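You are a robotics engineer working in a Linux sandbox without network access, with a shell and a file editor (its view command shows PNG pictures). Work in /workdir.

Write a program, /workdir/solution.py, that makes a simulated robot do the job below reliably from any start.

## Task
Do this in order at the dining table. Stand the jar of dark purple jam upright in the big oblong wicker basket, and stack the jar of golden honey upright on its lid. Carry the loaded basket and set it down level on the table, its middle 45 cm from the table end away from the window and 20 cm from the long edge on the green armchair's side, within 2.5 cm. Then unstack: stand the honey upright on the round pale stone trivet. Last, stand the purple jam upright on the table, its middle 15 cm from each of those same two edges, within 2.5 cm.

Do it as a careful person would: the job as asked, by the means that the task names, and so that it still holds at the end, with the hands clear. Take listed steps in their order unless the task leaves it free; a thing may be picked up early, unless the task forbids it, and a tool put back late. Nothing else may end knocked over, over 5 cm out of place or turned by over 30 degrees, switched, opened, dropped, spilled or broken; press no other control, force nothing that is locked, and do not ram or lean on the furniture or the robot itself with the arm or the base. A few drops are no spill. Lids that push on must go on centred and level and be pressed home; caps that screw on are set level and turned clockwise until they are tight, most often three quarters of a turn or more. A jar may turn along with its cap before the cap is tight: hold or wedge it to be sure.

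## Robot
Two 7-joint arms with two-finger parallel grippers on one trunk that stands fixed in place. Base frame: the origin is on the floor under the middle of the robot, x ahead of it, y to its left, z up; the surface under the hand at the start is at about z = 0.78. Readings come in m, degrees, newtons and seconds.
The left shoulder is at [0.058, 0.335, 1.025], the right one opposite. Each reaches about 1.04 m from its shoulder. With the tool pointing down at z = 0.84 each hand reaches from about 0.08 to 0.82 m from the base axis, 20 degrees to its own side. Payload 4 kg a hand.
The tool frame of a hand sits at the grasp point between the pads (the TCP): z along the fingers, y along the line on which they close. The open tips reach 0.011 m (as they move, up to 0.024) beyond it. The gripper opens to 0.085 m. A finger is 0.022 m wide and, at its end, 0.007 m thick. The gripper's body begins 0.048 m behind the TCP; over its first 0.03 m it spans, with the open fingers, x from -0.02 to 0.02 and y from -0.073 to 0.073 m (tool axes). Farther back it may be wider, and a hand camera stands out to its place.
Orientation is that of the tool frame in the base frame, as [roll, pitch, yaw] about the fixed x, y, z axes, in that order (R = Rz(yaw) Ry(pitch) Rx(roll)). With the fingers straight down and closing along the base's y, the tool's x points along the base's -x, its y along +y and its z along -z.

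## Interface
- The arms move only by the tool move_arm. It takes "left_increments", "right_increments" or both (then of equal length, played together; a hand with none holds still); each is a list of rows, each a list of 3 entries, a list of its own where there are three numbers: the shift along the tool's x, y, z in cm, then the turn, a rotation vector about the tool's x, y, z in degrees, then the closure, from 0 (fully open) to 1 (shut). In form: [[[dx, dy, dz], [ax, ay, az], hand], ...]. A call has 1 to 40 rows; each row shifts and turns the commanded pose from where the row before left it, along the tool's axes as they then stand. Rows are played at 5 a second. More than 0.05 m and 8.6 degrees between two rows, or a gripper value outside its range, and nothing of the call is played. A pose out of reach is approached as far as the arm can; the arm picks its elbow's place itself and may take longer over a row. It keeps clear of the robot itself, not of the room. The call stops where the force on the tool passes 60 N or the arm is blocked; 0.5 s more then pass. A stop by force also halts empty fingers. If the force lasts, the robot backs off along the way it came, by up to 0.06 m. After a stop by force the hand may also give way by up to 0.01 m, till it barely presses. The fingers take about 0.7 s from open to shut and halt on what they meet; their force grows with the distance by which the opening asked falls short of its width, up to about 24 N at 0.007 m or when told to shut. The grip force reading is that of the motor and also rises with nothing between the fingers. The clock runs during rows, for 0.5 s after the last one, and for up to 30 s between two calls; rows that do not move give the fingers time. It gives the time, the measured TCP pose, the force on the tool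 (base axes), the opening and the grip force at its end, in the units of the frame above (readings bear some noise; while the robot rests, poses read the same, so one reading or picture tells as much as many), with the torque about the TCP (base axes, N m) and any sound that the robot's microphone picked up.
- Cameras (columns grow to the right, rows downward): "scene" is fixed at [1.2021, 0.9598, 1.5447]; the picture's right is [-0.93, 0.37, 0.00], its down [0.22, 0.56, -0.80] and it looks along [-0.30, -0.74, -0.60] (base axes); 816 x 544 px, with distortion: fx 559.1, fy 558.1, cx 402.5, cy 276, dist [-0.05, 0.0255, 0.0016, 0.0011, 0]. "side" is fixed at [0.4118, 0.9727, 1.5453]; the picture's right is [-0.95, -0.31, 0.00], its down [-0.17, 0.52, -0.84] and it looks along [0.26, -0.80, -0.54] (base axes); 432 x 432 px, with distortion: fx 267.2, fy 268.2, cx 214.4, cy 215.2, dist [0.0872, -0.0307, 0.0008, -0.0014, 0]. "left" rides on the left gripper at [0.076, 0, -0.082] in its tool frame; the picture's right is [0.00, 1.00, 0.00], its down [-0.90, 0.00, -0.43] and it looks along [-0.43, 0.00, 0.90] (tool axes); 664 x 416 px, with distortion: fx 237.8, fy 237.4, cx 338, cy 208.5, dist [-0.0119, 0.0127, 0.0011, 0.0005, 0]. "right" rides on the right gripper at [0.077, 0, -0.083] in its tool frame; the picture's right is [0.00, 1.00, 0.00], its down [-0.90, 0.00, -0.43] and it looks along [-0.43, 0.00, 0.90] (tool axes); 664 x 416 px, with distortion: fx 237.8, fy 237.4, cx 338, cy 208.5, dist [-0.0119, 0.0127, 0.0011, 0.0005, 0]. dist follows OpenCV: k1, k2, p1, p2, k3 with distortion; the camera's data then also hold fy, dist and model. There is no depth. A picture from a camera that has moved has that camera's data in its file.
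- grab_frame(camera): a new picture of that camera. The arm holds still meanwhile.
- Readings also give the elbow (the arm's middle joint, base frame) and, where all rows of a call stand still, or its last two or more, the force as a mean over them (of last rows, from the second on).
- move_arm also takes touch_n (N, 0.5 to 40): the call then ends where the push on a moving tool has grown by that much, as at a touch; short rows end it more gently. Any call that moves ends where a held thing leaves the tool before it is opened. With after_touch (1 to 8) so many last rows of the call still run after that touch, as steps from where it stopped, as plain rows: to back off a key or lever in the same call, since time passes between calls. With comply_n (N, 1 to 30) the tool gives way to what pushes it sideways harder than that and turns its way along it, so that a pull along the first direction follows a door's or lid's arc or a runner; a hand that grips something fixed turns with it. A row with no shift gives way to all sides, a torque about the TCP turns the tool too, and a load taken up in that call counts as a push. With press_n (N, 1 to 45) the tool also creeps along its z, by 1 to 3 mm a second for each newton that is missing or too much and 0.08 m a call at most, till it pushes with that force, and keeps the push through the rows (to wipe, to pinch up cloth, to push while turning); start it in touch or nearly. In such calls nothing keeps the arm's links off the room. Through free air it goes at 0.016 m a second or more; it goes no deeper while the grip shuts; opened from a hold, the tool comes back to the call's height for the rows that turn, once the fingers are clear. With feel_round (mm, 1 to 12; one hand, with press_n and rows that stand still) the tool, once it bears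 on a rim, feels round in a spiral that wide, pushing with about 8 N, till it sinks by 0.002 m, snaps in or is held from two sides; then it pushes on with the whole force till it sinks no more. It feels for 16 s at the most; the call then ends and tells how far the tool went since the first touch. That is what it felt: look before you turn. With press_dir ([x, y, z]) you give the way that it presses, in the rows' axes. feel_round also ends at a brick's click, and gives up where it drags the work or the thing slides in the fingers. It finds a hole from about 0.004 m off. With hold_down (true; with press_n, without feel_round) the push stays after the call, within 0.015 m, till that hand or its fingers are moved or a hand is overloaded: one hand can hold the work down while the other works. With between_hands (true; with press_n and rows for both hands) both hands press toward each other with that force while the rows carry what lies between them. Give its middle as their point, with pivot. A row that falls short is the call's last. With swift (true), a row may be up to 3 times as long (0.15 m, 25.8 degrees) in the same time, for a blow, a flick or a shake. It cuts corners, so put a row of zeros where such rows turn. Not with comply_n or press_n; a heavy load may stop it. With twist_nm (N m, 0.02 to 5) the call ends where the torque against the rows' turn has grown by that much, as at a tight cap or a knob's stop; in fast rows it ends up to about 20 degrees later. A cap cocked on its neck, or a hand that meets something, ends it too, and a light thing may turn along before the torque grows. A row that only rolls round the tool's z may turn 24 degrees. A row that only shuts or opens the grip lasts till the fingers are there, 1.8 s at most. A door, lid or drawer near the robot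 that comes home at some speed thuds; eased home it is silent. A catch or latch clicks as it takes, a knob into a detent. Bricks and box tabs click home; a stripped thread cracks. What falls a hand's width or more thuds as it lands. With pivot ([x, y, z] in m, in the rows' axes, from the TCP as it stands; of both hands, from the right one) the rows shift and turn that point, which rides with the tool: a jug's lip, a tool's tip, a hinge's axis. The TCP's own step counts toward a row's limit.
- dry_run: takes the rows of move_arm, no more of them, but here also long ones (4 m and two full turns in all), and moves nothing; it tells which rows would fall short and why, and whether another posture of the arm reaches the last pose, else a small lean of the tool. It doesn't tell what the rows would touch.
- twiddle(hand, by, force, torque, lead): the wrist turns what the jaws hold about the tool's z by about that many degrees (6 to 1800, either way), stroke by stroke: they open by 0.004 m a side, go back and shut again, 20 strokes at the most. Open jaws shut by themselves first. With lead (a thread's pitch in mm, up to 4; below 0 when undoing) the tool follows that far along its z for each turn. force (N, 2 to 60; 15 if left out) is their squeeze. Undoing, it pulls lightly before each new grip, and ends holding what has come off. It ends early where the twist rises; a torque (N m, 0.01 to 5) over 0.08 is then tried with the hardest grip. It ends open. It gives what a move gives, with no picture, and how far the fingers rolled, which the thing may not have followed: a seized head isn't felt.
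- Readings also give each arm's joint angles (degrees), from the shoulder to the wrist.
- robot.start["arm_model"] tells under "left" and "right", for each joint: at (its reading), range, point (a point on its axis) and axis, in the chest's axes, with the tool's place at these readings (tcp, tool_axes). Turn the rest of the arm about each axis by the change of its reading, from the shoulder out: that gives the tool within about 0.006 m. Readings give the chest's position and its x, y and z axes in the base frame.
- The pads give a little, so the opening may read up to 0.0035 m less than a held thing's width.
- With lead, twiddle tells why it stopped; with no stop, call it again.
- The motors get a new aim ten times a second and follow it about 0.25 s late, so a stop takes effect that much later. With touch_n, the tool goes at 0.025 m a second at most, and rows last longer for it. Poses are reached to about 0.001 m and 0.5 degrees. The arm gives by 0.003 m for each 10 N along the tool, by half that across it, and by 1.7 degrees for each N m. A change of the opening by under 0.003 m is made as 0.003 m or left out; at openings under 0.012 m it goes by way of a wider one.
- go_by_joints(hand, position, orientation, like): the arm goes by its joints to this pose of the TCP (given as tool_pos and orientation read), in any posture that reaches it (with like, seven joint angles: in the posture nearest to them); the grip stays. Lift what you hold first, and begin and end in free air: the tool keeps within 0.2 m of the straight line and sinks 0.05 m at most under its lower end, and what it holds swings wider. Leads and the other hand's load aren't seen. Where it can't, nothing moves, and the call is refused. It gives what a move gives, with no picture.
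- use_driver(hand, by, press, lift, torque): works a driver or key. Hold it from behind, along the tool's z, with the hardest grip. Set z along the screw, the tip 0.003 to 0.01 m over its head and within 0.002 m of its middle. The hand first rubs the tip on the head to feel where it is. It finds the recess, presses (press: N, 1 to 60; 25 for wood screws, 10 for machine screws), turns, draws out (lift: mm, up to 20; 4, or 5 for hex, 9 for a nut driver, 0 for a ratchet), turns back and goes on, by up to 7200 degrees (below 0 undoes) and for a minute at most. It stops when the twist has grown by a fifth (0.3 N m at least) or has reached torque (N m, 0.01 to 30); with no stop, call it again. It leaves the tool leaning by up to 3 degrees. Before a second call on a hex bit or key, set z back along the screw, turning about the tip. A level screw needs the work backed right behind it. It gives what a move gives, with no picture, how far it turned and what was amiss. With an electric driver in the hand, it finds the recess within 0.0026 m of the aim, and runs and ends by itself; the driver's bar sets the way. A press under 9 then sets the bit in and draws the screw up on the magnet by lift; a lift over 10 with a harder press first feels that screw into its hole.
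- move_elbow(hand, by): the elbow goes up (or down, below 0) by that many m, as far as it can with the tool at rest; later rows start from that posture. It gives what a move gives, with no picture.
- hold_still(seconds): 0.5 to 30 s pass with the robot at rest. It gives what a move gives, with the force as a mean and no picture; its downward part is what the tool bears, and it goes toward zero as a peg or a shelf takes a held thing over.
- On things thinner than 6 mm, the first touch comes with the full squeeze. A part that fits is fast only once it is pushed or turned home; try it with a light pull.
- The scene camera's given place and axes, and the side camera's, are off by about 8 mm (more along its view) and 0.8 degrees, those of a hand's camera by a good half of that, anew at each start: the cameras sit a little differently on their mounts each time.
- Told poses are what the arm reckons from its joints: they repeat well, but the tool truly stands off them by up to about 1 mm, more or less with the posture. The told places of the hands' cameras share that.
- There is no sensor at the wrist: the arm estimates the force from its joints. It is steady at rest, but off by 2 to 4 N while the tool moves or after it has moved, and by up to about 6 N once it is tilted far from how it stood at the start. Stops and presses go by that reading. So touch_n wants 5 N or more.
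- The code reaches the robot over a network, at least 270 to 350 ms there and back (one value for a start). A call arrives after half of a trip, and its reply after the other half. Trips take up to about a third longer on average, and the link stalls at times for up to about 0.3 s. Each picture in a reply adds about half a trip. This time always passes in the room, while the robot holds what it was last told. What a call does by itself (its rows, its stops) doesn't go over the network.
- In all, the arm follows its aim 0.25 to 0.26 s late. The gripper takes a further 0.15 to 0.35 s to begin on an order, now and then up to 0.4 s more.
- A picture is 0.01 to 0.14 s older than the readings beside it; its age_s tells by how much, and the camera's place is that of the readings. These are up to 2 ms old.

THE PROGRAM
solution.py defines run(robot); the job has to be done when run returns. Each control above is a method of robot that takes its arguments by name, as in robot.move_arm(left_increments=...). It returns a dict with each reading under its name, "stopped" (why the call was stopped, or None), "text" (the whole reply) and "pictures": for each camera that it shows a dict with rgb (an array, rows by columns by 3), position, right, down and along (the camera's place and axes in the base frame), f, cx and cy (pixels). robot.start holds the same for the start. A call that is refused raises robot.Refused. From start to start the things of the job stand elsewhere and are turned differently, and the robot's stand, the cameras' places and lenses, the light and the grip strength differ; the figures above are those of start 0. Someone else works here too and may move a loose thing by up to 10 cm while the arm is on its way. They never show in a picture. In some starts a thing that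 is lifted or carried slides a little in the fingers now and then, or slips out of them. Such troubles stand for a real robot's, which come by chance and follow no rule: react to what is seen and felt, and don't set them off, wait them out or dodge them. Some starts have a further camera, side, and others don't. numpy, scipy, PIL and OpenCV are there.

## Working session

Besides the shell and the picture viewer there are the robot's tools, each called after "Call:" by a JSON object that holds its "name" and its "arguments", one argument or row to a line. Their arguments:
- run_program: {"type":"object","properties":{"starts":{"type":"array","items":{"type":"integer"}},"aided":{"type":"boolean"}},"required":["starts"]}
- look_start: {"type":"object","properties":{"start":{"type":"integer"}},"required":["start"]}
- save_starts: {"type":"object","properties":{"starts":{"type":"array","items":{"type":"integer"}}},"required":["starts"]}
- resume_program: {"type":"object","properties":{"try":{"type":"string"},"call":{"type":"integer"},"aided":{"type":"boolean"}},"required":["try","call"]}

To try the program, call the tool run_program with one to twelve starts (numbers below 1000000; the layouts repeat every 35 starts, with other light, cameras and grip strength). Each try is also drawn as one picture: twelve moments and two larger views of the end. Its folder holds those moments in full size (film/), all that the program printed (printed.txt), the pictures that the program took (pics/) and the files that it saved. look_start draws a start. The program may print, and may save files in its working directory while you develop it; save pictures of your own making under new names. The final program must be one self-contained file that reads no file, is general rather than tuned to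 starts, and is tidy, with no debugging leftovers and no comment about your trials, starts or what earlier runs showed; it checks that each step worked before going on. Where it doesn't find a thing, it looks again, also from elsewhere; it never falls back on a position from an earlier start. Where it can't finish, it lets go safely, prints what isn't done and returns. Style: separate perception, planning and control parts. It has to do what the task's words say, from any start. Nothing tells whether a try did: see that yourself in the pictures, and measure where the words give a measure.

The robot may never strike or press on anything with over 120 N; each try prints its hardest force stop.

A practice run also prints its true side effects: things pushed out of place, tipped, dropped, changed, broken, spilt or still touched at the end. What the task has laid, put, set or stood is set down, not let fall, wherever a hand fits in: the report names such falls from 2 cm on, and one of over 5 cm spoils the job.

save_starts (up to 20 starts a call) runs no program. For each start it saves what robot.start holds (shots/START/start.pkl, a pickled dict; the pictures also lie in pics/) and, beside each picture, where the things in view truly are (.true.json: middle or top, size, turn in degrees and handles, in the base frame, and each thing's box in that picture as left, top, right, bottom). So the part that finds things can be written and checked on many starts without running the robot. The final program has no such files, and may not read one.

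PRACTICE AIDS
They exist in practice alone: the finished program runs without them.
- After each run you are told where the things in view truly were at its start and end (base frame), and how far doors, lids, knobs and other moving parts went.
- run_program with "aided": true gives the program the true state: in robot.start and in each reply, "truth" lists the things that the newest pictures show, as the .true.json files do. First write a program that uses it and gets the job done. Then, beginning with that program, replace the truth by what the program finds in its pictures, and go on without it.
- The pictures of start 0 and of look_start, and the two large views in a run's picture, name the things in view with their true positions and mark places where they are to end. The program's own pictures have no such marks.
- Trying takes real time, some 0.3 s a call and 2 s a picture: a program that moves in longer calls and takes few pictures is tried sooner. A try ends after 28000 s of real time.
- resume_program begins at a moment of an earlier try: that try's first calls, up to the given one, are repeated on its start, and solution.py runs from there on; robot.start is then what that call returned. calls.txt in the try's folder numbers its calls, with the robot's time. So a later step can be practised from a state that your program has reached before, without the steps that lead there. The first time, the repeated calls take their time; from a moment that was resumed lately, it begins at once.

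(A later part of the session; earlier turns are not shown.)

View /workdir/pics/m1.png

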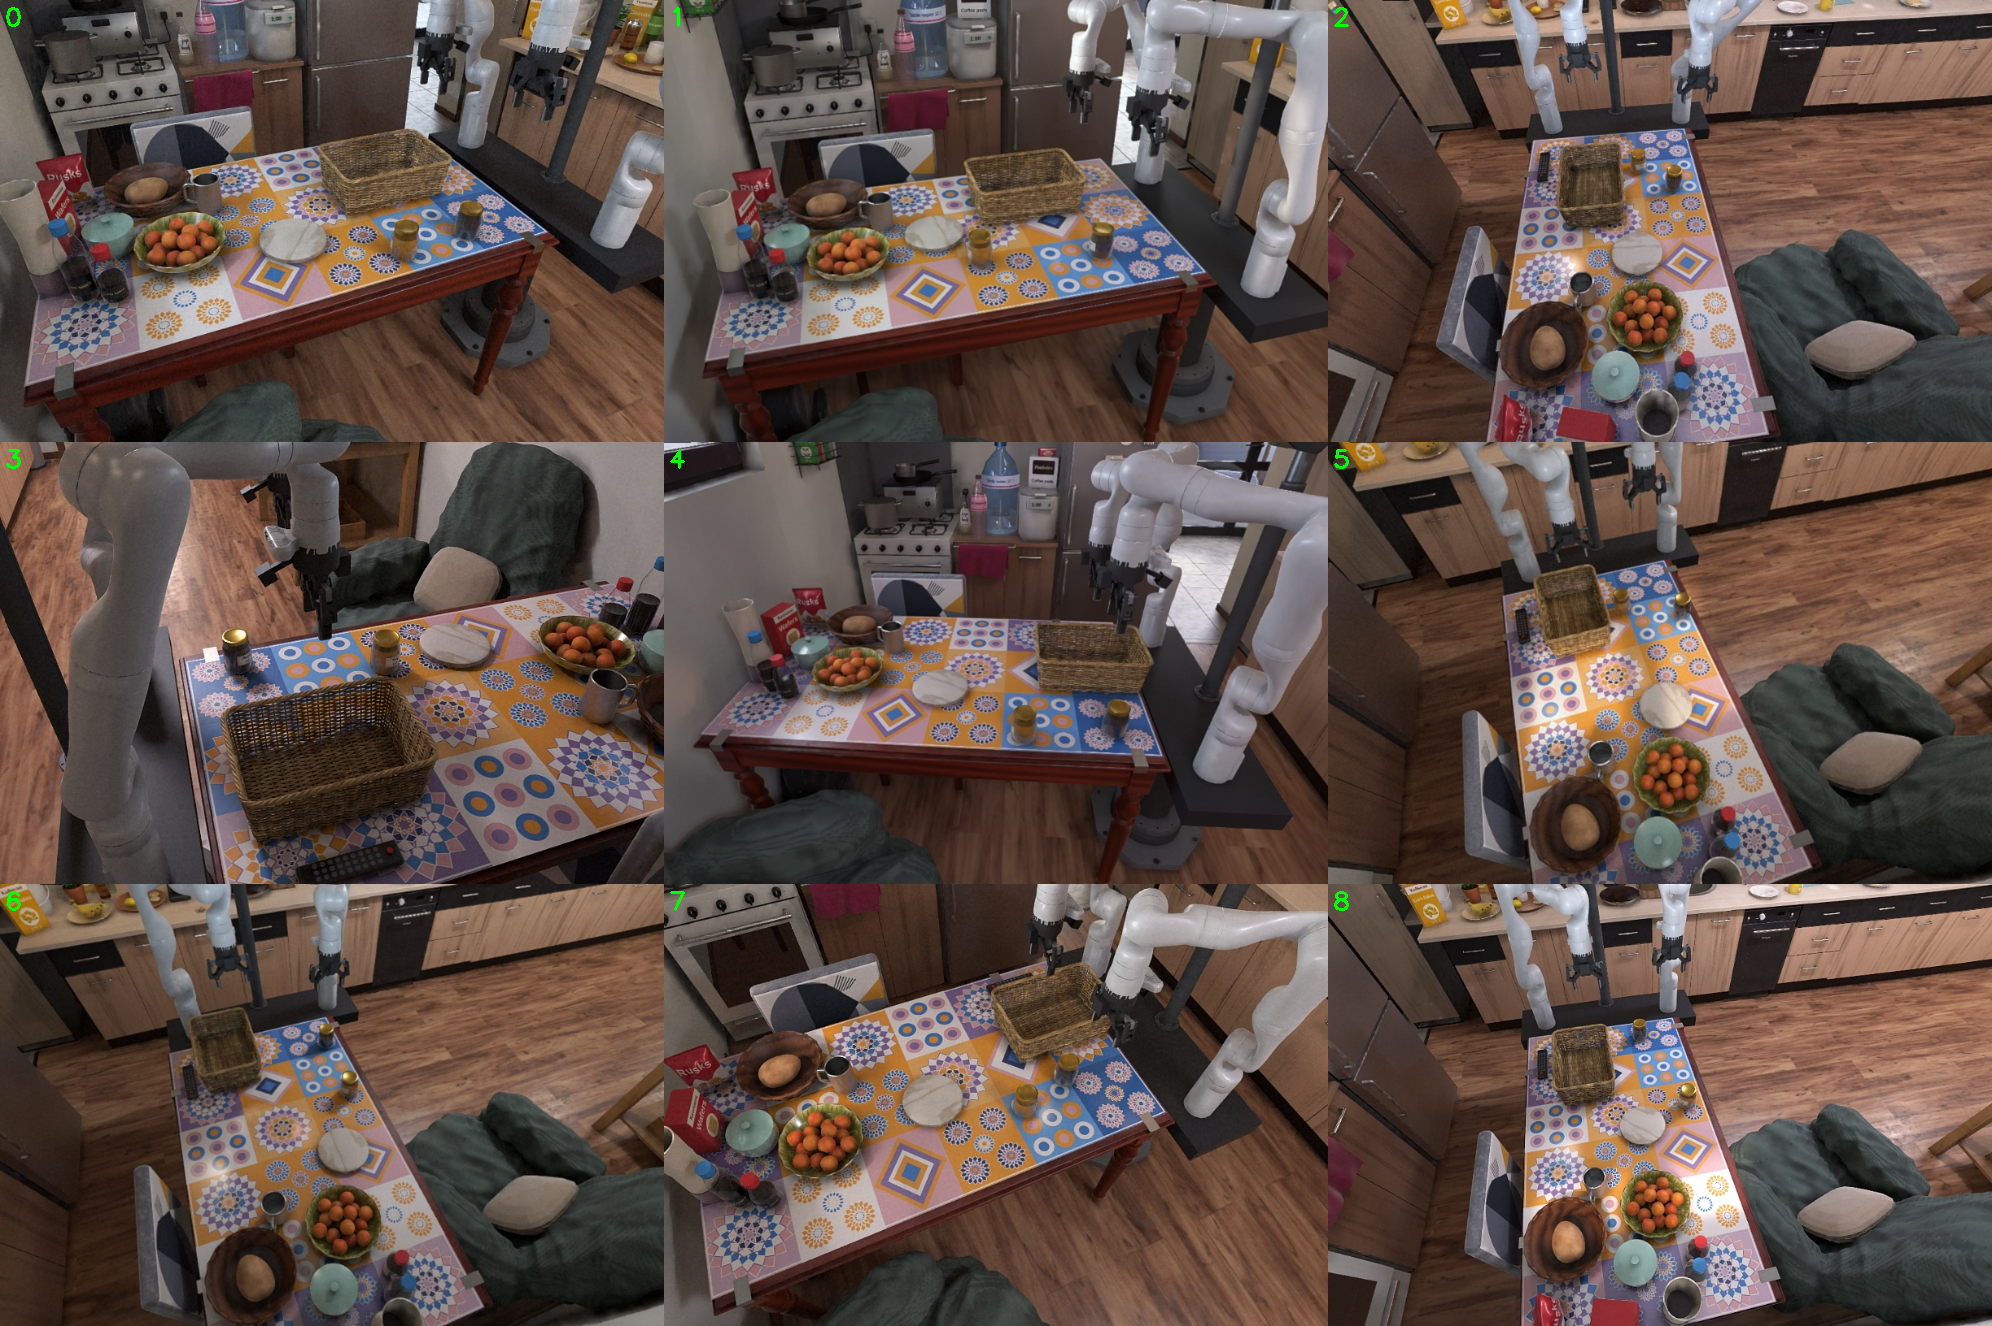

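View /workdir/pics/m2.png

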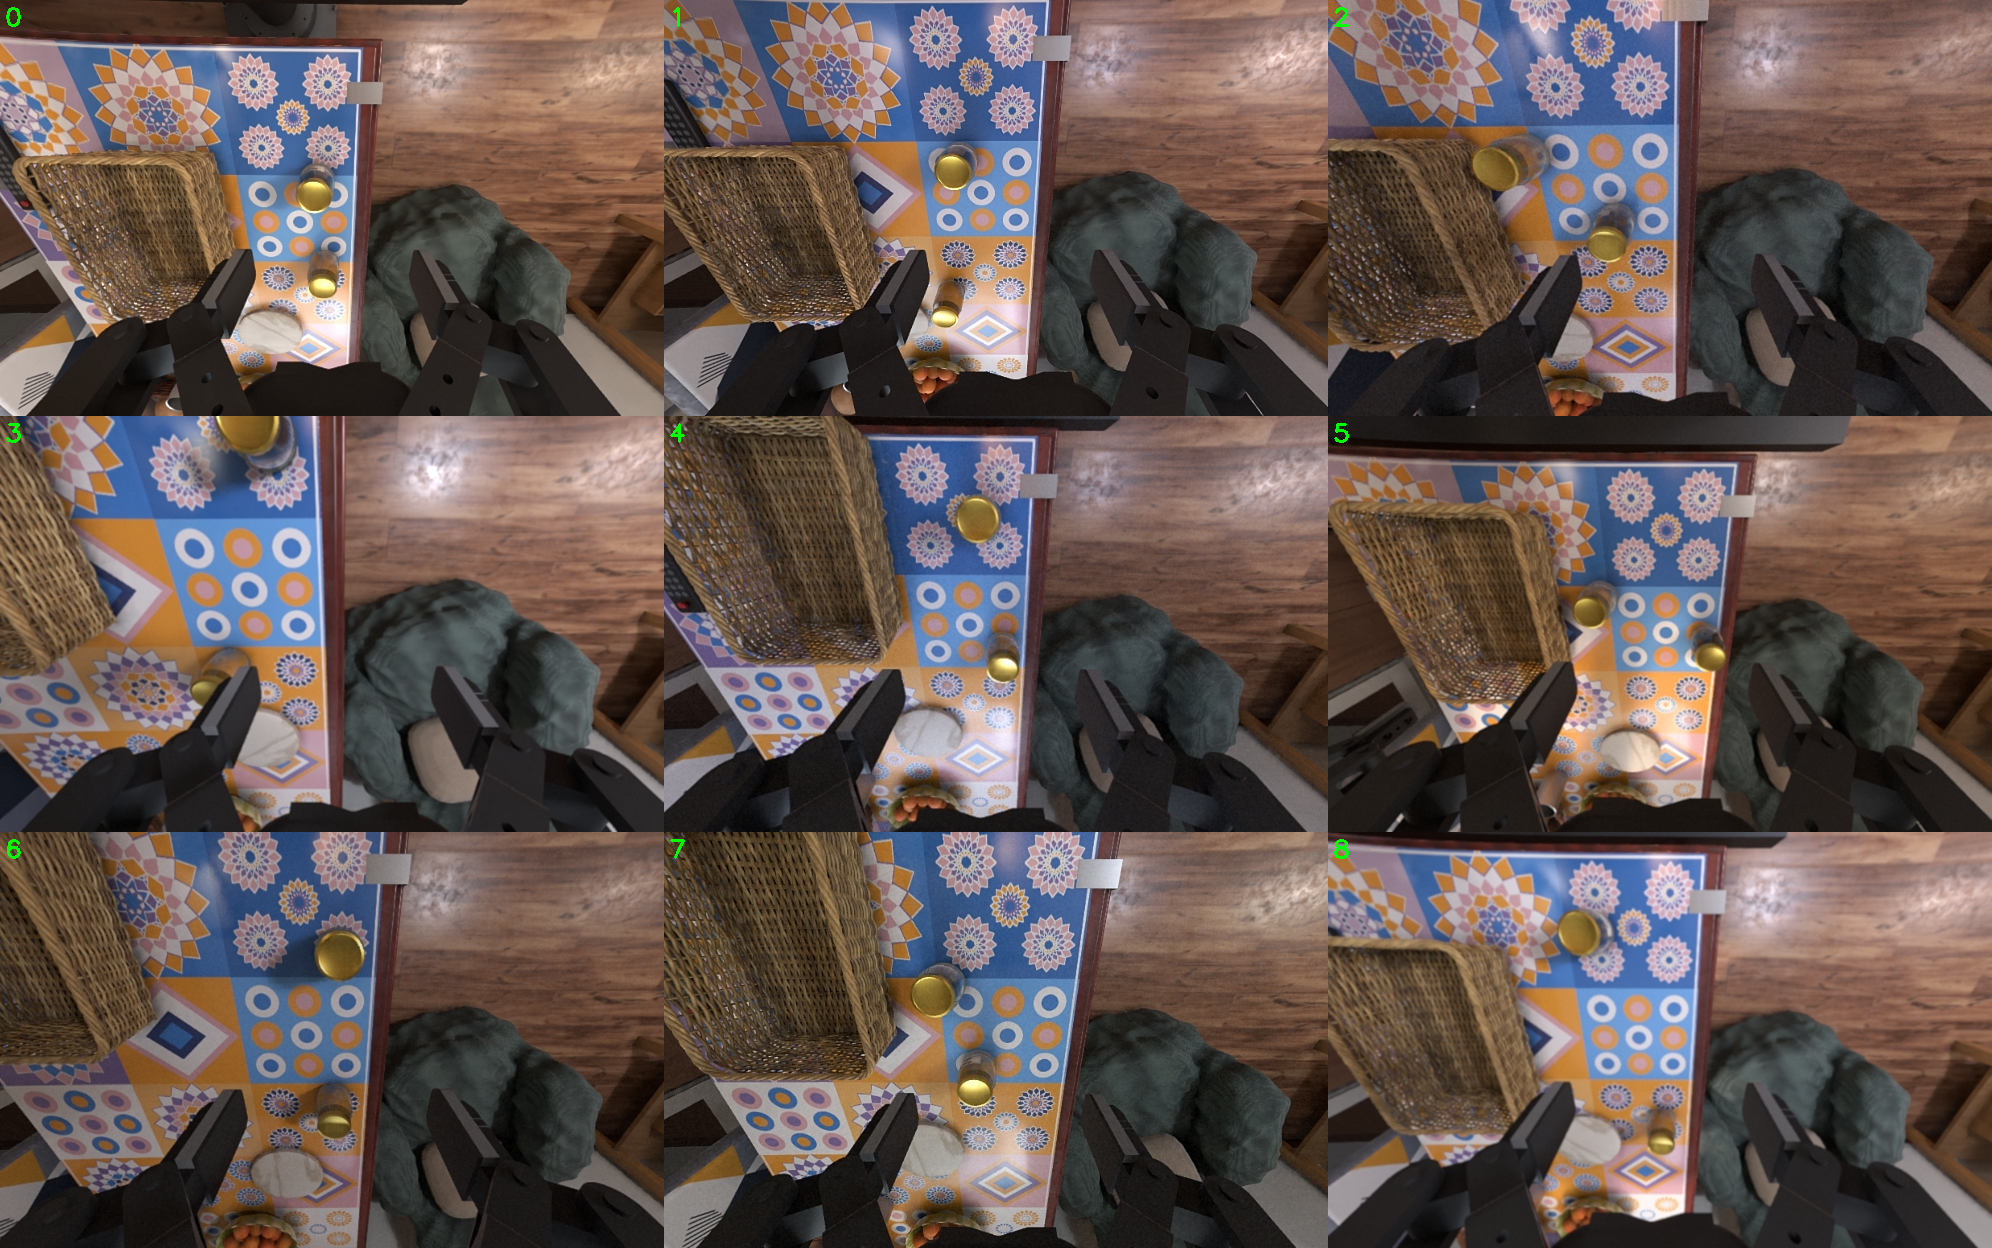

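View /workdir/pics/m3.png

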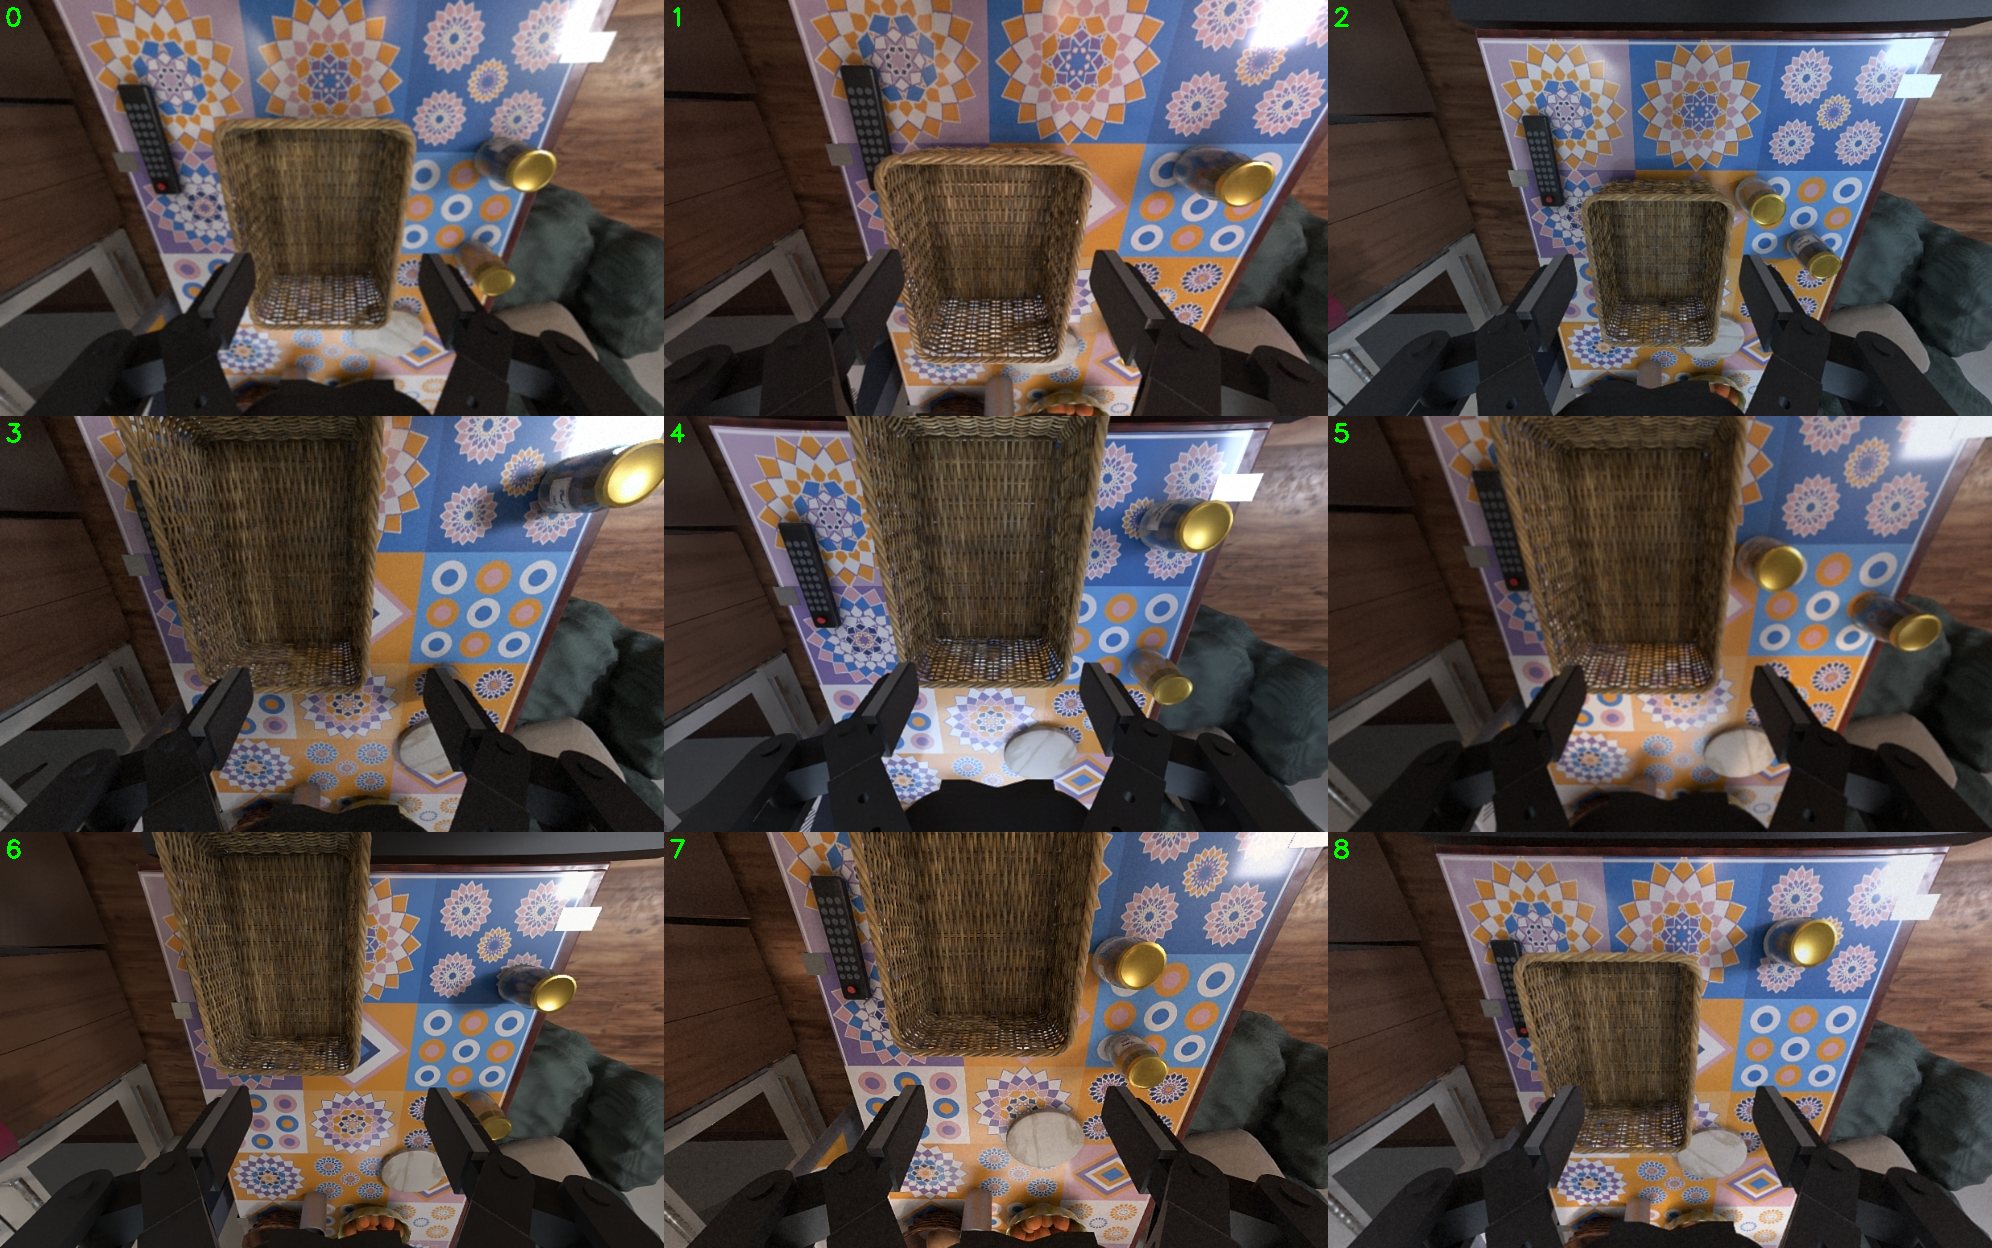

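```bash
cd /workdir; cat > solution.py <<'E'
import numpy as np, time, pickle
from scipy.spatial.transform import Rotation as Rot

def pose_of(r,h):
    return np.array(r[h+'_tool_pos']), Rot.from_euler('xyz',r[h+'_orientation'],degrees=True).as_matrix()
def tool(az,tilt):
    a,t=np.radians([az,tilt])
    d=np.array([np.cos(a),np.sin(a),0]); 
    z=np.sin(t)*d+np.array([0,0,-np.cos(t)])
    x=np.cos(t)*d+np.array([0,0,np.sin(t)])
    return np.column_stack([x,np.cross(z,x),z])
def rows(p0,R0,p1,R1,g,step=0.04,ang=8):
    rv=Rot.from_matrix(R0.T@R1).as_rotvec()
    n=int(max(1,np.ceil(np.linalg.norm(p1-p0)/step),np.ceil(np.degrees(np.linalg.norm(rv))/ang)))
    out=[];R=R0
    for i in range(n):
        out.append([list(100*R.T@(p1-p0)/n),list(np.degrees(rv)/n),g])
        R=R@Rot.from_rotvec(rv/n).as_matrix()
    return out
def run(robot):
    st={'r':robot.start}
    def go(h,p,R,g=0):
        p0,R0=pose_of(st['r'],h)
        t=time.time()
        r=robot.move_arm(**{h+'_increments':rows(p0,R0,np.array(p),R,g)})
        st['r']=r
        p1,R1=pose_of(r,h)
        print(h,p,'err',np.round(p1-p,4),np.round(Rot.from_matrix(R.T@R1).as_rotvec(degrees=True),2),r[h+'_joint angles'],r[h+'_elbow'],list(r['pictures']),r['stopped'],r['time_s'],time.time()-t)
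        return r
    r=go('left',[0.40,0.25,1.15],tool(180,0))
    print(r['text']); print(r.keys())
    r=robot.grab_frame(camera='left'); print(r['text']); print(r.keys())
    p0,R0=pose_of(st['r'],'left')
    r=robot.dry_run(left_increments=rows(p0,R0,np.array([0.9,0.1,0.9]),tool(180,0),0,step=0.2)); print(r)
    go('left',[0.40,0.25,1.15],tool(-90,0))
    go('left',[0.45,0.25,1.15],tool(0,0))
    robot.grab_frame(camera='left')
    go('left',[0.45,0.2,1.1],tool(0,25))
    robot.grab_frame(camera='left')
    robot.grab_frame(camera='scene')
    go('left',[0.47,0.195,0.95],tool(0,25))
    robot.grab_frame(camera='left')
    robot.grab_frame(camera='scene')
    go('left',[0.676,0.205,0.95],tool(0,25))
    robot.grab_frame(camera='left')
    go('left',[0.8,0.1,1.05],tool(-20,45))
    robot.grab_frame(camera='left')
    robot.grab_frame(camera='scene')
    go('left',[0.924,0.05,0.95],tool(-20,45))
    robot.grab_frame(camera='left')
    robot.grab_frame(camera='scene')
    r=robot.hold_still(seconds=0.5); print(r['text'])
E
```

```text
(no output)
```

Call:
{"name": "run_program", "arguments": {
  "starts": [0],
  "aided": true
}}

```text
start 0: the program ran to its end; ended at 23 s after 21 calls; force stops 0; side effects: none; picture: runs/003_start0/film.png
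truly, at the start (base frame, m): jar of plum jam middle [0.471, 0.195, 0.827], turned -76.0 degrees; wicker basket top [0.577, -0.108, 0.788], turned 180.0 degrees; jar of honey middle [0.676, 0.205, 0.827], turned 46.0 degrees; wicker basket middle [0.577, -0.108, 0.845], turned 180.0 degrees; dining table top [0.9, 0.13, 0.78], turned 180.0 degrees; round trivet middle [0.924, 0.049, 0.79], turned 132.0 degrees; remote control power key middle [0.52, -0.39, 0.801], slid to -0.0 (shut 0.0, open 0.003); remote control middle [0.45, -0.39, 0.789], turned -90.0 degrees
truly, at the end (base frame, m): jar of plum jam middle [0.471, 0.195, 0.827], turned -76.0 degrees; wicker basket top [0.577, -0.108, 0.788], turned 180.0 degrees; jar of honey middle [0.676, 0.205, 0.827], turned 46.0 degrees; wicker basket middle [0.577, -0.108, 0.845], turned 180.0 degrees; dining table top [0.9, 0.13, 0.78], turned 180.0 degrees; round trivet middle [0.924, 0.049, 0.79], turned 132.0 degrees; apricot middle [1.139, 0.023, 0.819], turned -110.0 degrees; apricot middle [1.141, -0.052, 0.819], turned -58.0 degrees; apricot middle [1.152, -0.016, 0.807], turned 105.0 degrees; apricot middle [1.177, -0.028, 0.834], turned -160.0 degrees; apricot middle [1.179, 0.031, 0.808], turned 5.0 degrees; apricot middle [1.194, 0.01, 0.838], turned 26.0 degrees; apricot middle [1.204, 0.058, 0.818], turned 1.0 degrees; apricot middle [1.178, -0.062, 0.807], turned -39.0 degrees; apricot middle [1.205, -0.016, 0.807], turned -66.0 degrees; fruit dish middle [1.205, -0.015, 0.807], turned 180.0 degrees
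truly, parts that move: remote control power key slides from 0 (shut) to 3 (open) mm: -0 at the start, -0 to -0 on the way, -0 at the end
yaw': 180.0}, {'name': 'round trivet', 'centre': [0.924, 0.049, 0.79], 'size': [0.18, 0.18, 0.019], 'yaw': 132.0, 'tilt': 0, 'foot_top_z': [0.78, 0.799]}, {'name': 'remote control power key', 'centre': [0.52, -0.39, 0.801], 'handles': [[0.52, -0.39, 0.804]], 'moves': 'slides', 'axis': [0.0, 0.0, -1.0], 'now': -0.0, 'shut_open': [0.0, 0.003]}, {'name': 'remote control', 'centre': [0.45, -0.39, 0.789], 'size': [0.045, 0.18, 0.018], 'yaw': -90.0, 'tilt': 0, 'foot_top_z': [0.78, 0.798]}], 'pictures': {}}
left [0.4, 0.25, 1.15] err [ 0.0002 -0.0004 -0.0003] [-0.3  0.  -0.4] [-14.8, 6.9, -32.3, 81.3, 3.6, 93.2, 72.5] [0.1041, 0.3482, 1.4431] [] None 5.0 4.539133310317993
left [0.45, 0.25, 1.15] err [-0.0011 -0.0002 -0.0004] [ 0.3  0.2 -0.1] [-3.6, 12.6, -20.4, 74.0, 4.7, 94.1, -16.2] [0.1489, 0.341, 1.436] [] None 8.2 5.280704021453857
left [0.45, 0.2, 1.1] err [ 0.     -0.0005  0.0002] [-0.17 -0.2   0.36] [0.6, -1.8, -24.5, 103.4, 11.3, 56.1, -29.3] [0.0439, 0.3359, 1.445] [] None 10.2 2.6074676513671875
left [0.47, 0.195, 0.95] err [0.0002 0.0002 0.0006] [-0.07  0.   -0.27] [6.8, 11.5, -21.7, 120.6, 32.1, 29.9, -53.0] [0.1421, 0.326, 1.4379] [] None 12.8 2.555907726287842
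left [0.676, 0.205, 0.95] err [ 0.0002 -0.0004 -0.0007] [-0.07 -0.1  -0.27] [0.3, 34.6, -22.9, 85.5, 30.6, 41.3, -36.6] [0.2968, 0.3349, 1.3721] [] None 15.9 3.140857696533203
left [0.8, 0.1, 1.05] err [-0.0002 -0.001   0.0009] [-0.09 -0.1   0.5 ] [0.2, 41.3, -32.1, 68.2, 35.2, 32.5, -19.1] [0.3349, 0.3349, 1.3429] [] None 18.1 2.6423251628875732
left [0.924, 0.05, 0.95] err [-0.0003 -0.0006  0.0007] [ 0.1  0.1 -0. ] [10.2, 66.4, -30.5, 33.2, 35.1, 39.8, -10.1] [0.4388, 0.2681, 1.196] [] None 20.9 3.010906219482422
time_s: 23.2
left_tool_pos: [0.9238, 0.0495, 0.9505]
left_orientation: [-179.9, -45.2, -20.0]
left_contact_force: [-0.1, 0.9, -2.8]
left_mean force: [-0.09, 1.06, -2.89]
left_moment: [-0.1, -0.27, -0.18]
left_finger_gap: 0.0851
left_grasp_force: 0.0
left_joint angles: [10.2, 66.3, -30.4, 33.3, 35.1, 39.6, -10.2]
left_elbow: [0.439, 0.268, 1.1969]
right_tool_pos: [0.4531, -0.0804, 1.1098]
right_orientation: [180.0, 0.1, 179.9]
right_contact_force: [0.8, 0.0, 0.7]
right_mean force: [0.82, -0.03, 0.69]
right_moment: [0.12, 0.05, -0.05]
right_finger_gap: 0.0851
right_grasp_force: 0.0
right_joint angles: [20.9, 22.3, -18.5, 68.1, 7.0, 90.6, 141.9]
right_elbow: [0.2089, -0.279, 1.415]
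chest position: [-0.0, -0.0002, 1.0248]
chest axes: [[1.0, 0.0, 0.0], [0.0, 1.0, 0.0], [0.0, 0.0, 1.0]]
```

```bash
cd /workdir; ls -R runs/003_start0 | head -60; head -c 3500 runs/003_start0/printed.txt; echo; grep -o "{'stopped.*" runs/003_start0/printed.txt | head -c 900; cat runs/003_start0/calls.txt | cut -c1-200
```

```text
runs/003_start0:
calls.txt
film
film.png
pics
printed.txt
solution.py

runs/003_start0/film:
00_0s.png
01_5s.png
02_5s.png
03_10s.png
04_11s.png
05_11s.png
06_14s.png
07_14s.png
08_19s.png
09_22s.png
10_22s.png
11_23s.png

runs/003_start0/pics:
000_left.json
000_left.png
000_right.json
000_right.png
000_scene.json
000_scene.png
000_side.json
000_side.png
002_left.json
002_left.png
007_left.json
007_left.png
010_left.json
010_left.png
011_scene.json
011_scene.png
013_left.json
013_left.png
014_scene.json
014_scene.png
016_left.json
016_left.png
018_left.json
018_left.png
019_scene.json
019_scene.png
021_left.json
021_left.png
022_scene.json
022_scene.png
left [0.4, 0.25, 1.15] err [0.0002 0.0006 0.0005] [ 0.1 -0.2  0.1] [-23.7, 7.6, -42.8, 81.4, 5.1, 92.9, 161.6] [0.1043, 0.357, 1.4421] [] None 1.0 1.6892695426940918
time_s: 1.0
left_tool_pos: [0.4002, 0.2506, 1.1505]
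left_orientation: [-179.9, 0.2, 179.9]
left_contact_force: [1.0, -1.2, -0.4]
left_moment: [0.38, -0.02, -0.01]
left_finger_gap: 0.0851
left_grasp_force: 0.0
left_joint angles: [-23.7, 7.6, -42.8, 81.4, 5.1, 92.9, 161.6]
left_elbow: [0.1043, 0.357, 1.4421]
right_tool_pos: [0.4531, -0.0804, 1.1098]
right_orientation: [180.0, 0.1, 179.9]
right_contact_force: [-0.2, 0.1, 0.1]
right_moment: [0.0, 0.0, 0.0]
right_finger_gap: 0.0851
right_grasp_force: 0.0
right_joint angles: [20.9, 22.3, -18.5, 68.1, 7.0, 90.6, 141.9]
right_elbow: [0.2089, -0.279, 1.415]
left joints allow a turn about the tool's z of: [10.0, -340.0]
chest position: [-0.0, -0.0002, 1.0248]
chest axes: [[1.0, 0.0, 0.0], [0.0, 1.0, 0.0], [0.0, 0.0, 1.0]]
dict_keys(['stopped', 'text', 'time_s', 'left_tool_pos', 'left_orientation', 'left_contact_force', 'left_moment', 'left_finger_gap', 'left_grasp_force', 'left_joint angles', 'left_elbow', 'right_tool_pos', 'right_orientation', 'right_contact_force', 'right_moment', 'right_finger_gap', 'right_grasp_force', 'right_joint angles', 'right_elbow', "left joints allow a turn about the tool's z of", 'chest position', 'chest axes', 'truth', 'pictures'])
taken
dict_keys(['stopped', 'text', 'taken', 'truth', 'pictures'])
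{'stopped': None, 'text': 'left hand would fall short: row 2, 3 (row 2: joint 4 at its end (1 is at the shoulder); short by 0.013 m and 0.0 degrees; no clear posture reaches the last pose from here)', 'left hand would fall short': 'row 2, 3 (row 2: joint 4 at its end (1 is at the shoulder); short by 0.013 m and 0.0 degrees; no clear posture reaches the last pose from here)', 'truth': [{'name': 'jar of plum jam', 'centre': [0.471, 0.195, 0.827], 'size': [0.07, 0.07, 0.094], 'yaw': -76.0, 'tilt': 0, 'foot_top_z': [0.78, 0.874]}, {'name': 'wicker basket', 'top': [0.577, -0.108, 0.788], 'size': [0.302, 0.192], 'yaw': 180.0}, {'name': 'jar of honey', 'centre': [0.676, 0.205, 0.827], 'size': [0.07, 0.07, 0.094], 'yaw': 46.0, 'tilt': 0, 'foot_top_z': [0.78, 0.874]}, {'name': 'wicker basket', 'centre': [0.577, -0.108, 0.845], 'size': [0.36, 0.25, 0.13], 'yaw': 180.0, 'tilt': 0, 'foot_top_z': [0.78, 0.91]}, {'name': 'dining table', 'top': [0.9, 0.13, 0.78], 'size': [1.1, 0.26], 'yaw': 180.0}, {'name': 'round trivet', 'centre': [0.924, 0.049, 0.79], 'size': [0.18, 0.18, 0.019], 'yaw': 132.0, 'tilt': 0, 'foot_top_z': [0.78, 0.799]}, {'name': 'remote control power key', 'centre': [0.52, -0.39, 0.801], 'handles': [[0.52, -0.39, 0.804]], 'moves': 'slides', 'axis': [0.0, 0.0, -1.0], 'now': -0.0, 'shut_open': [0.0, 0.003]}, {'name': 'remote control', 'centre': [0.45, -0.39, 0.789], 'size': [0.045, 0.18, 0.018], 'yaw': -90.0, 'tilt': 0, 'foot_top_z': [0.78, 0.798]}], 'pictures': {}}
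left [0.4, 0.25, 1.15] err [ 0.0002 -0.0004 -0.0003] [-0.3  0.  -0.4] [-14.8, 6.9, -32.3, 81.3, 3.6, 93.2, 72.5] [0.1041, 0.3482, 1.4431] [] None 5.0 4.539133310317993
left [0.45, 0.25, 1.15] err [-0.0011 -0.0002 -0.0004] [ 0.3  0.2 -0.1] [-3.6, 12.6, -20.4, 74.0, 4.7, 94.1, -16.2] [0.1489, 0.341, 1.436] [] None 8.2 5.280704021453857
left [0.45, 0.2, 1.1] err [ 0.     -0.0005  0.0002] [-0.17 -0.2   0.36] [0.6, -1.8, -24.5, 103.4, 11.3, 56.1, -29.3] [0.0439, 0.3359, 1.445] [] None 10.2 2.6074676513671875
left [0.47, 0.195, 0.95] err [0.0002 0.0002 0.
{'stopped': None, 'text': 'left hand would fall short: row 2, 3 (row 2: joint 4 at its end (1 is at the shoulder); short by 0.013 m and 0.0 degrees; no clear posture reaches the last pose from here)', 'left hand would fall short': 'row 2, 3 (row 2: joint 4 at its end (1 is at the shoulder); short by 0.013 m and 0.0 degrees; no clear posture reaches the last pose from here)', 'truth': [{'name': 'jar of plum jam', 'centre': [0.471, 0.195, 0.827], 'size': [0.07, 0.07, 0.094], 'yaw': -76.0, 'tilt': 0, 'foot_top_z': [0.78, 0.874]}, {'name': 'wicker basket', 'top': [0.577, -0.108, 0.788], 'size': [0.302, 0.192], 'yaw': 180.0}, {'name': 'jar of honey', 'centre': [0.676, 0.205, 0.827], 'size': [0.07, 0.07, 0.094], 'yaw': 46.0, 'tilt': 0, 'foot_top_z': [0.78, 0.874]}, {'name': 'wicker basket', 'centre': [0.577, -0.108, 0.845], 'size': [0.36, 0.25, 0.13], 'yaw': 180.0, 'tilt': 0, 'foot_top_z': [0.1 1.0 s move_arm
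2 1.4 s grab_frame
3 1.8 s dry_run
4 5.0 s move_arm
5 8.2 s move_arm
6 8.5 s grab_frame
7 10.2 s move_arm
8 10.6 s grab_frame
9 11.1 s grab_frame
10 12.8 s move_arm
11 13.1 s grab_frame
12 13.6 s grab_frame
13 15.9 s move_arm
14 16.2 s grab_frame
15 18.1 s move_arm
16 18.4 s grab_frame
17 18.9 s grab_frame
18 20.9 s move_arm
19 21.3 s grab_frame
20 21.8 s grab_frame
21 23.2 s hold_still
```

View /workdir/runs/003_start0/film.png

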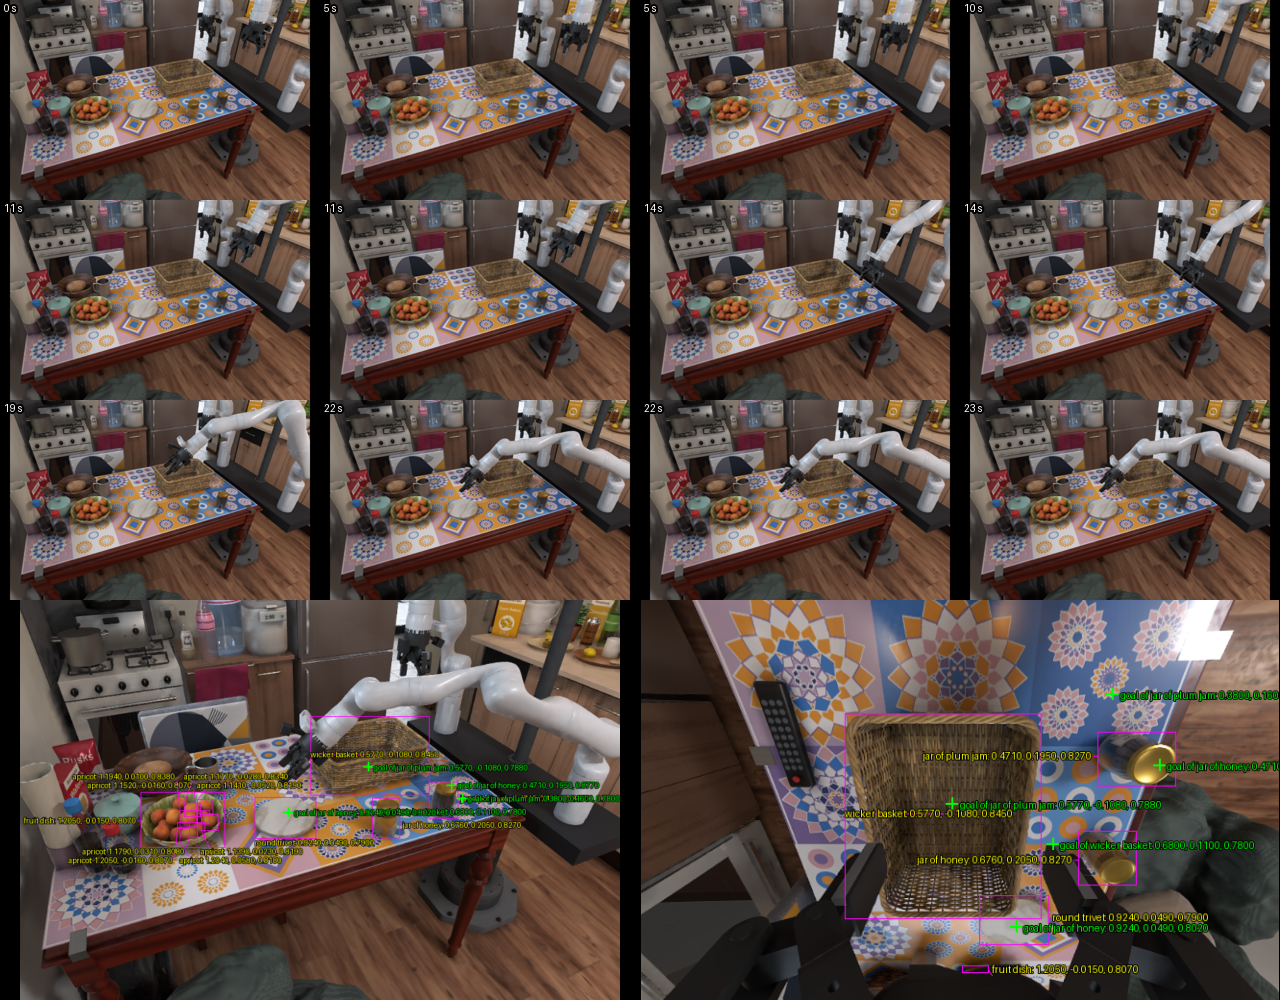

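```bash
cd /workdir; cat > dev/grid.py <<'E'
import sys,cv2,numpy as np
out=sys.argv[1]; cols=int(sys.argv[2]); W=int(sys.argv[3])
ims=[]
for f in sys.argv[4:]:
    im=cv2.imread(f)
    im=cv2.resize(im,(W,int(W*im.shape[0]/im.shape[1])),interpolation=cv2.INTER_AREA if W<im.shape[1] else cv2.INTER_CUBIC)
    cv2.putText(im,'/'.join(f.split('/')[-3::2]),(5,15),0,0.45,(0,255,0),1)
    ims.append(im)
H=max(i.shape[0] for i in ims)
ims=[cv2.copyMakeBorder(i,0,H-i.shape[0],0,0,0) for i in ims]
while len(ims)%cols: ims.append(np.zeros_like(ims[0]))
cv2.imwrite(out,np.vstack([np.hstack(ims[i:i+cols]) for i in range(0,len(ims),cols)]))
E
d=runs/003_start0/pics; python3 dev/grid.py pics/g.png 2 800 $d/007_left.png $d/010_left.png $d/013_left.png $d/016_left.png $d/018_left.png $d/021_left.png
```

```text
(no output)
```

View /workdir/pics/g.png

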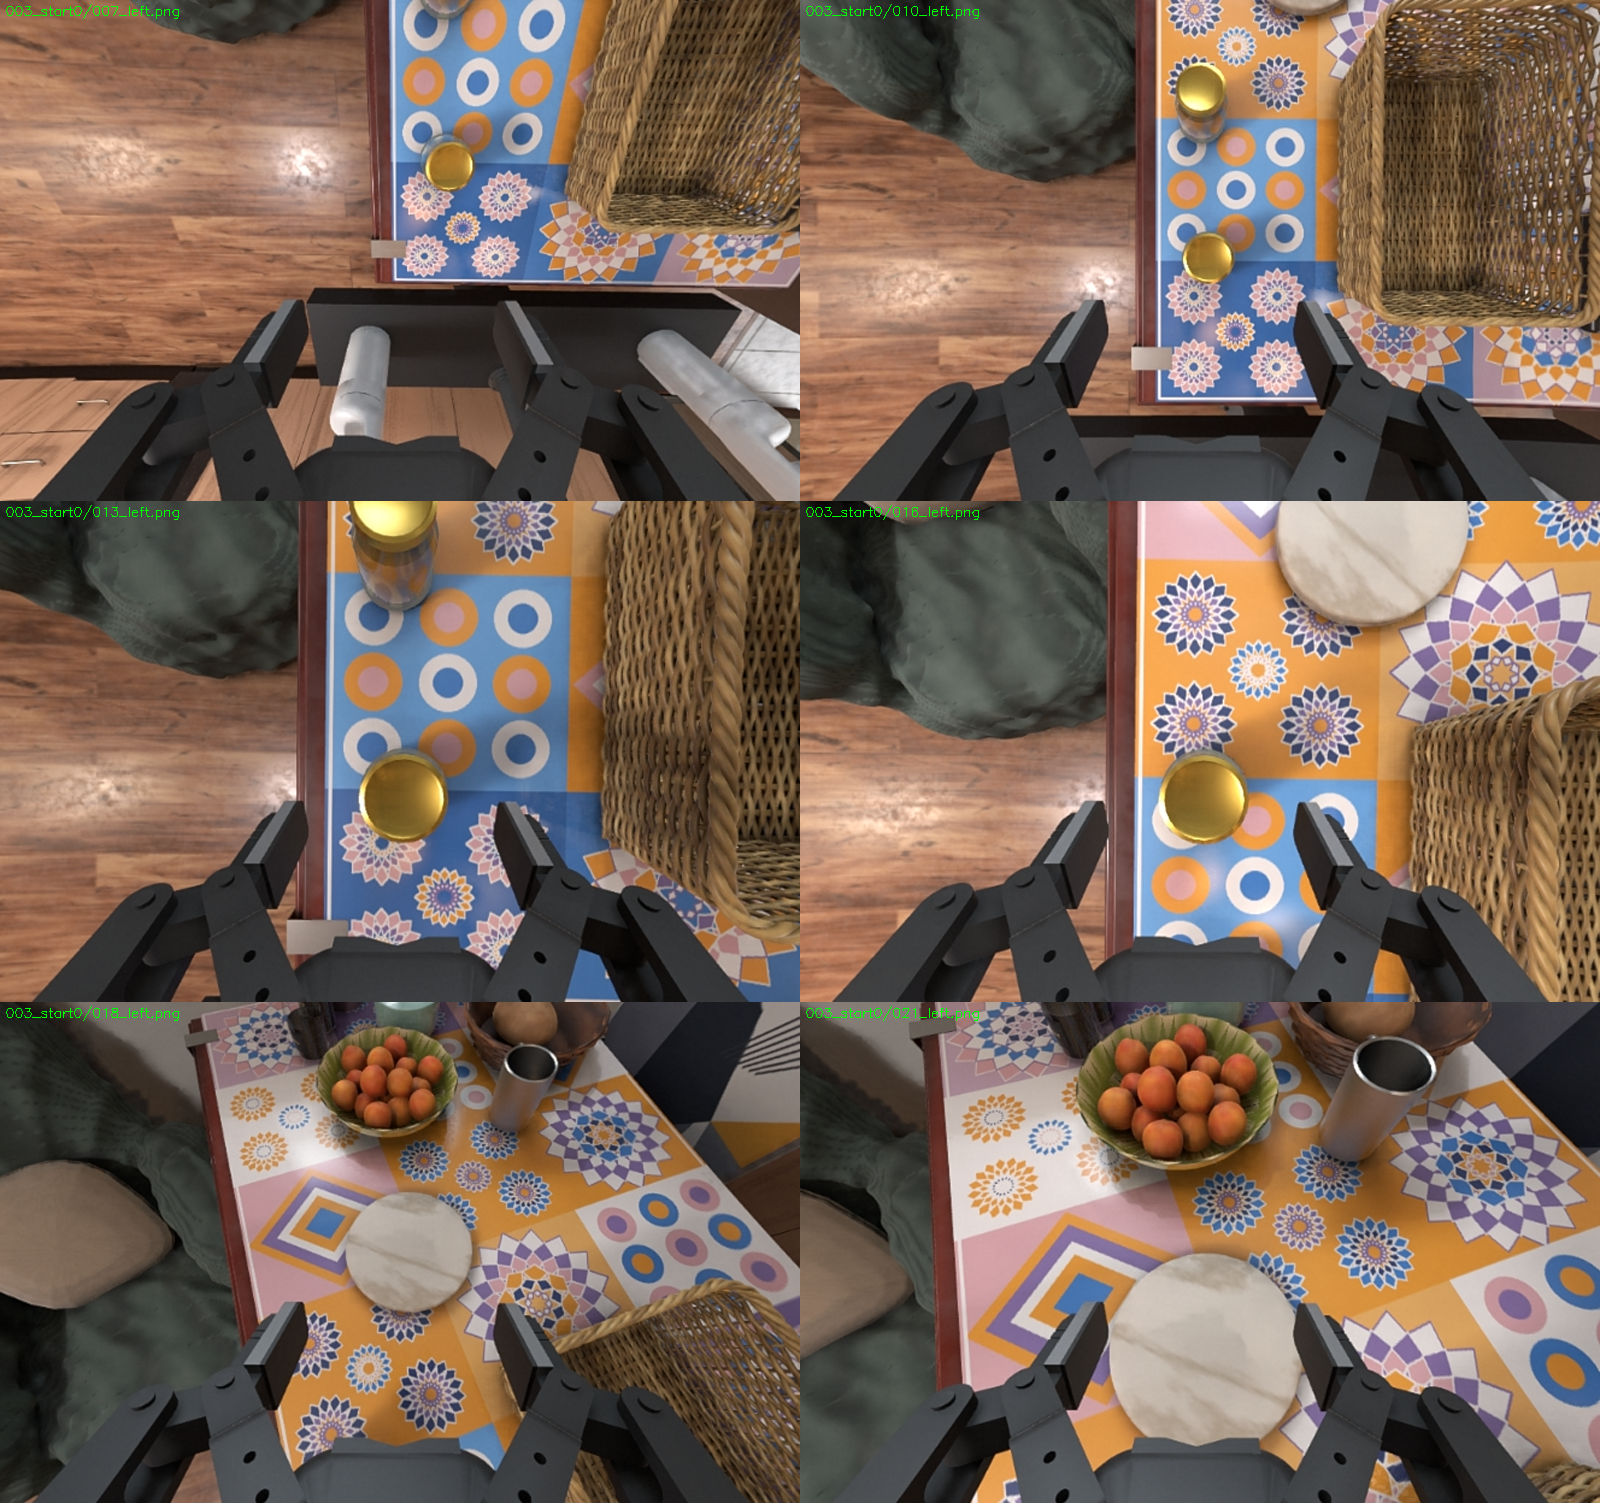

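```bash
cd /workdir; cat > dev/util.py <<'E'
import pickle,json,glob,os,cv2,numpy as np
def load_start(n):
    return pickle.load(open(f'/workdir/shots/{n}/start.pkl','rb'))
def truth(n):
    th={}
    for f in glob.glob(f'/workdir/shots/{n}/pics/*.true.json'):
        for t in json.load(open(f))['things']:
            if t['name']=='dining table': th['corner']=np.array(t['top'][:2])+[-0.67,0.18]
            elif 'centre' in t: th[t['name']]=np.array(t['centre'])
    return th
def load_pic(path):
    d=json.load(open(path[:-4]+'.json'))
    d={k:(np.array(v) if isinstance(v,list) else v) for k,v in d.items()}
    d['rgb']=cv2.imread(path)[:,:,::-1].copy()
    return d
def proj(p,P):
    q=(np.asarray(P)-p['position'])@np.array([p['right'],p['down'],p['along']]).T
    x,y=q[...,0]/q[...,2],q[...,1]/q[...,2]
    k1,k2,p1,p2,k3=p.get('dist',[0]*5)
    r=x*x+y*y; s=1+k1*r+k2*r*r+k3*r**3
    return np.stack([p['f']*(x*s+2*p1*x*y+p2*(r+2*x*x))+p['cx'],p.get('fy',p['f'])*(y*s+p1*(r+2*y*y)+2*p2*x*y)+p['cy']],-1)
def ortho(p,z,x0,x1,y0,y1,res):
    X,Y=np.meshgrid(np.arange(x1,x0,-res),np.arange(y1,y0,-res),indexing='ij')
    uv=proj(p,np.stack([X,Y,np.full_like(X,z)],-1)).astype(np.float32)
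    return cv2.remap(p['rgb'],uv[...,0],uv[...,1],cv2.INTER_CUBIC)
E
cat > dev/t1.py <<'E'
from util import *
rows=[]
for name in ['jar of plum jam','jar of honey']:
  for cam in ['scene','side','left','right']:
    r=[]
    for n in range(0,14):
        s=load_start(n); t=truth(n); p=s['pictures'][cam]
        c=proj(p,t[name]); d=np.linalg.norm(t[name]-p['position']); h=p['f']*0.085/d*(1.2 if cam in('left','right') else 1)
        M=np.array([[2*h/140,0,c[0]-h],[0,2*h/140,c[1]-h]])
        r.append(cv2.warpAffine(p['rgb'],M,(140,140),flags=cv2.INTER_CUBIC|cv2.WARP_INVERSE_MAP))
    rows.append(np.hstack(r))
cv2.imwrite('/workdir/pics/g.png',np.vstack(rows)[:,:,::-1])
ims=[]
for f in ['007','010','013']:
    p=load_pic(f'/workdir/runs/003_start0/pics/{f}_left.png')
    im=ortho(p,0.78,0.18,0.48,0.1,0.36,0.0005)
    cv2.line(im,(100,0),(100,600),(0,255,0),1); cv2.line(im,(0,500),(600,500),(0,255,0),1)
    ims.append(im)
cv2.imwrite('/workdir/pics/g2.png',np.hstack(ims)[:,:,::-1])
E
cd dev; python3 t1.py
```

```text
(no output)
```

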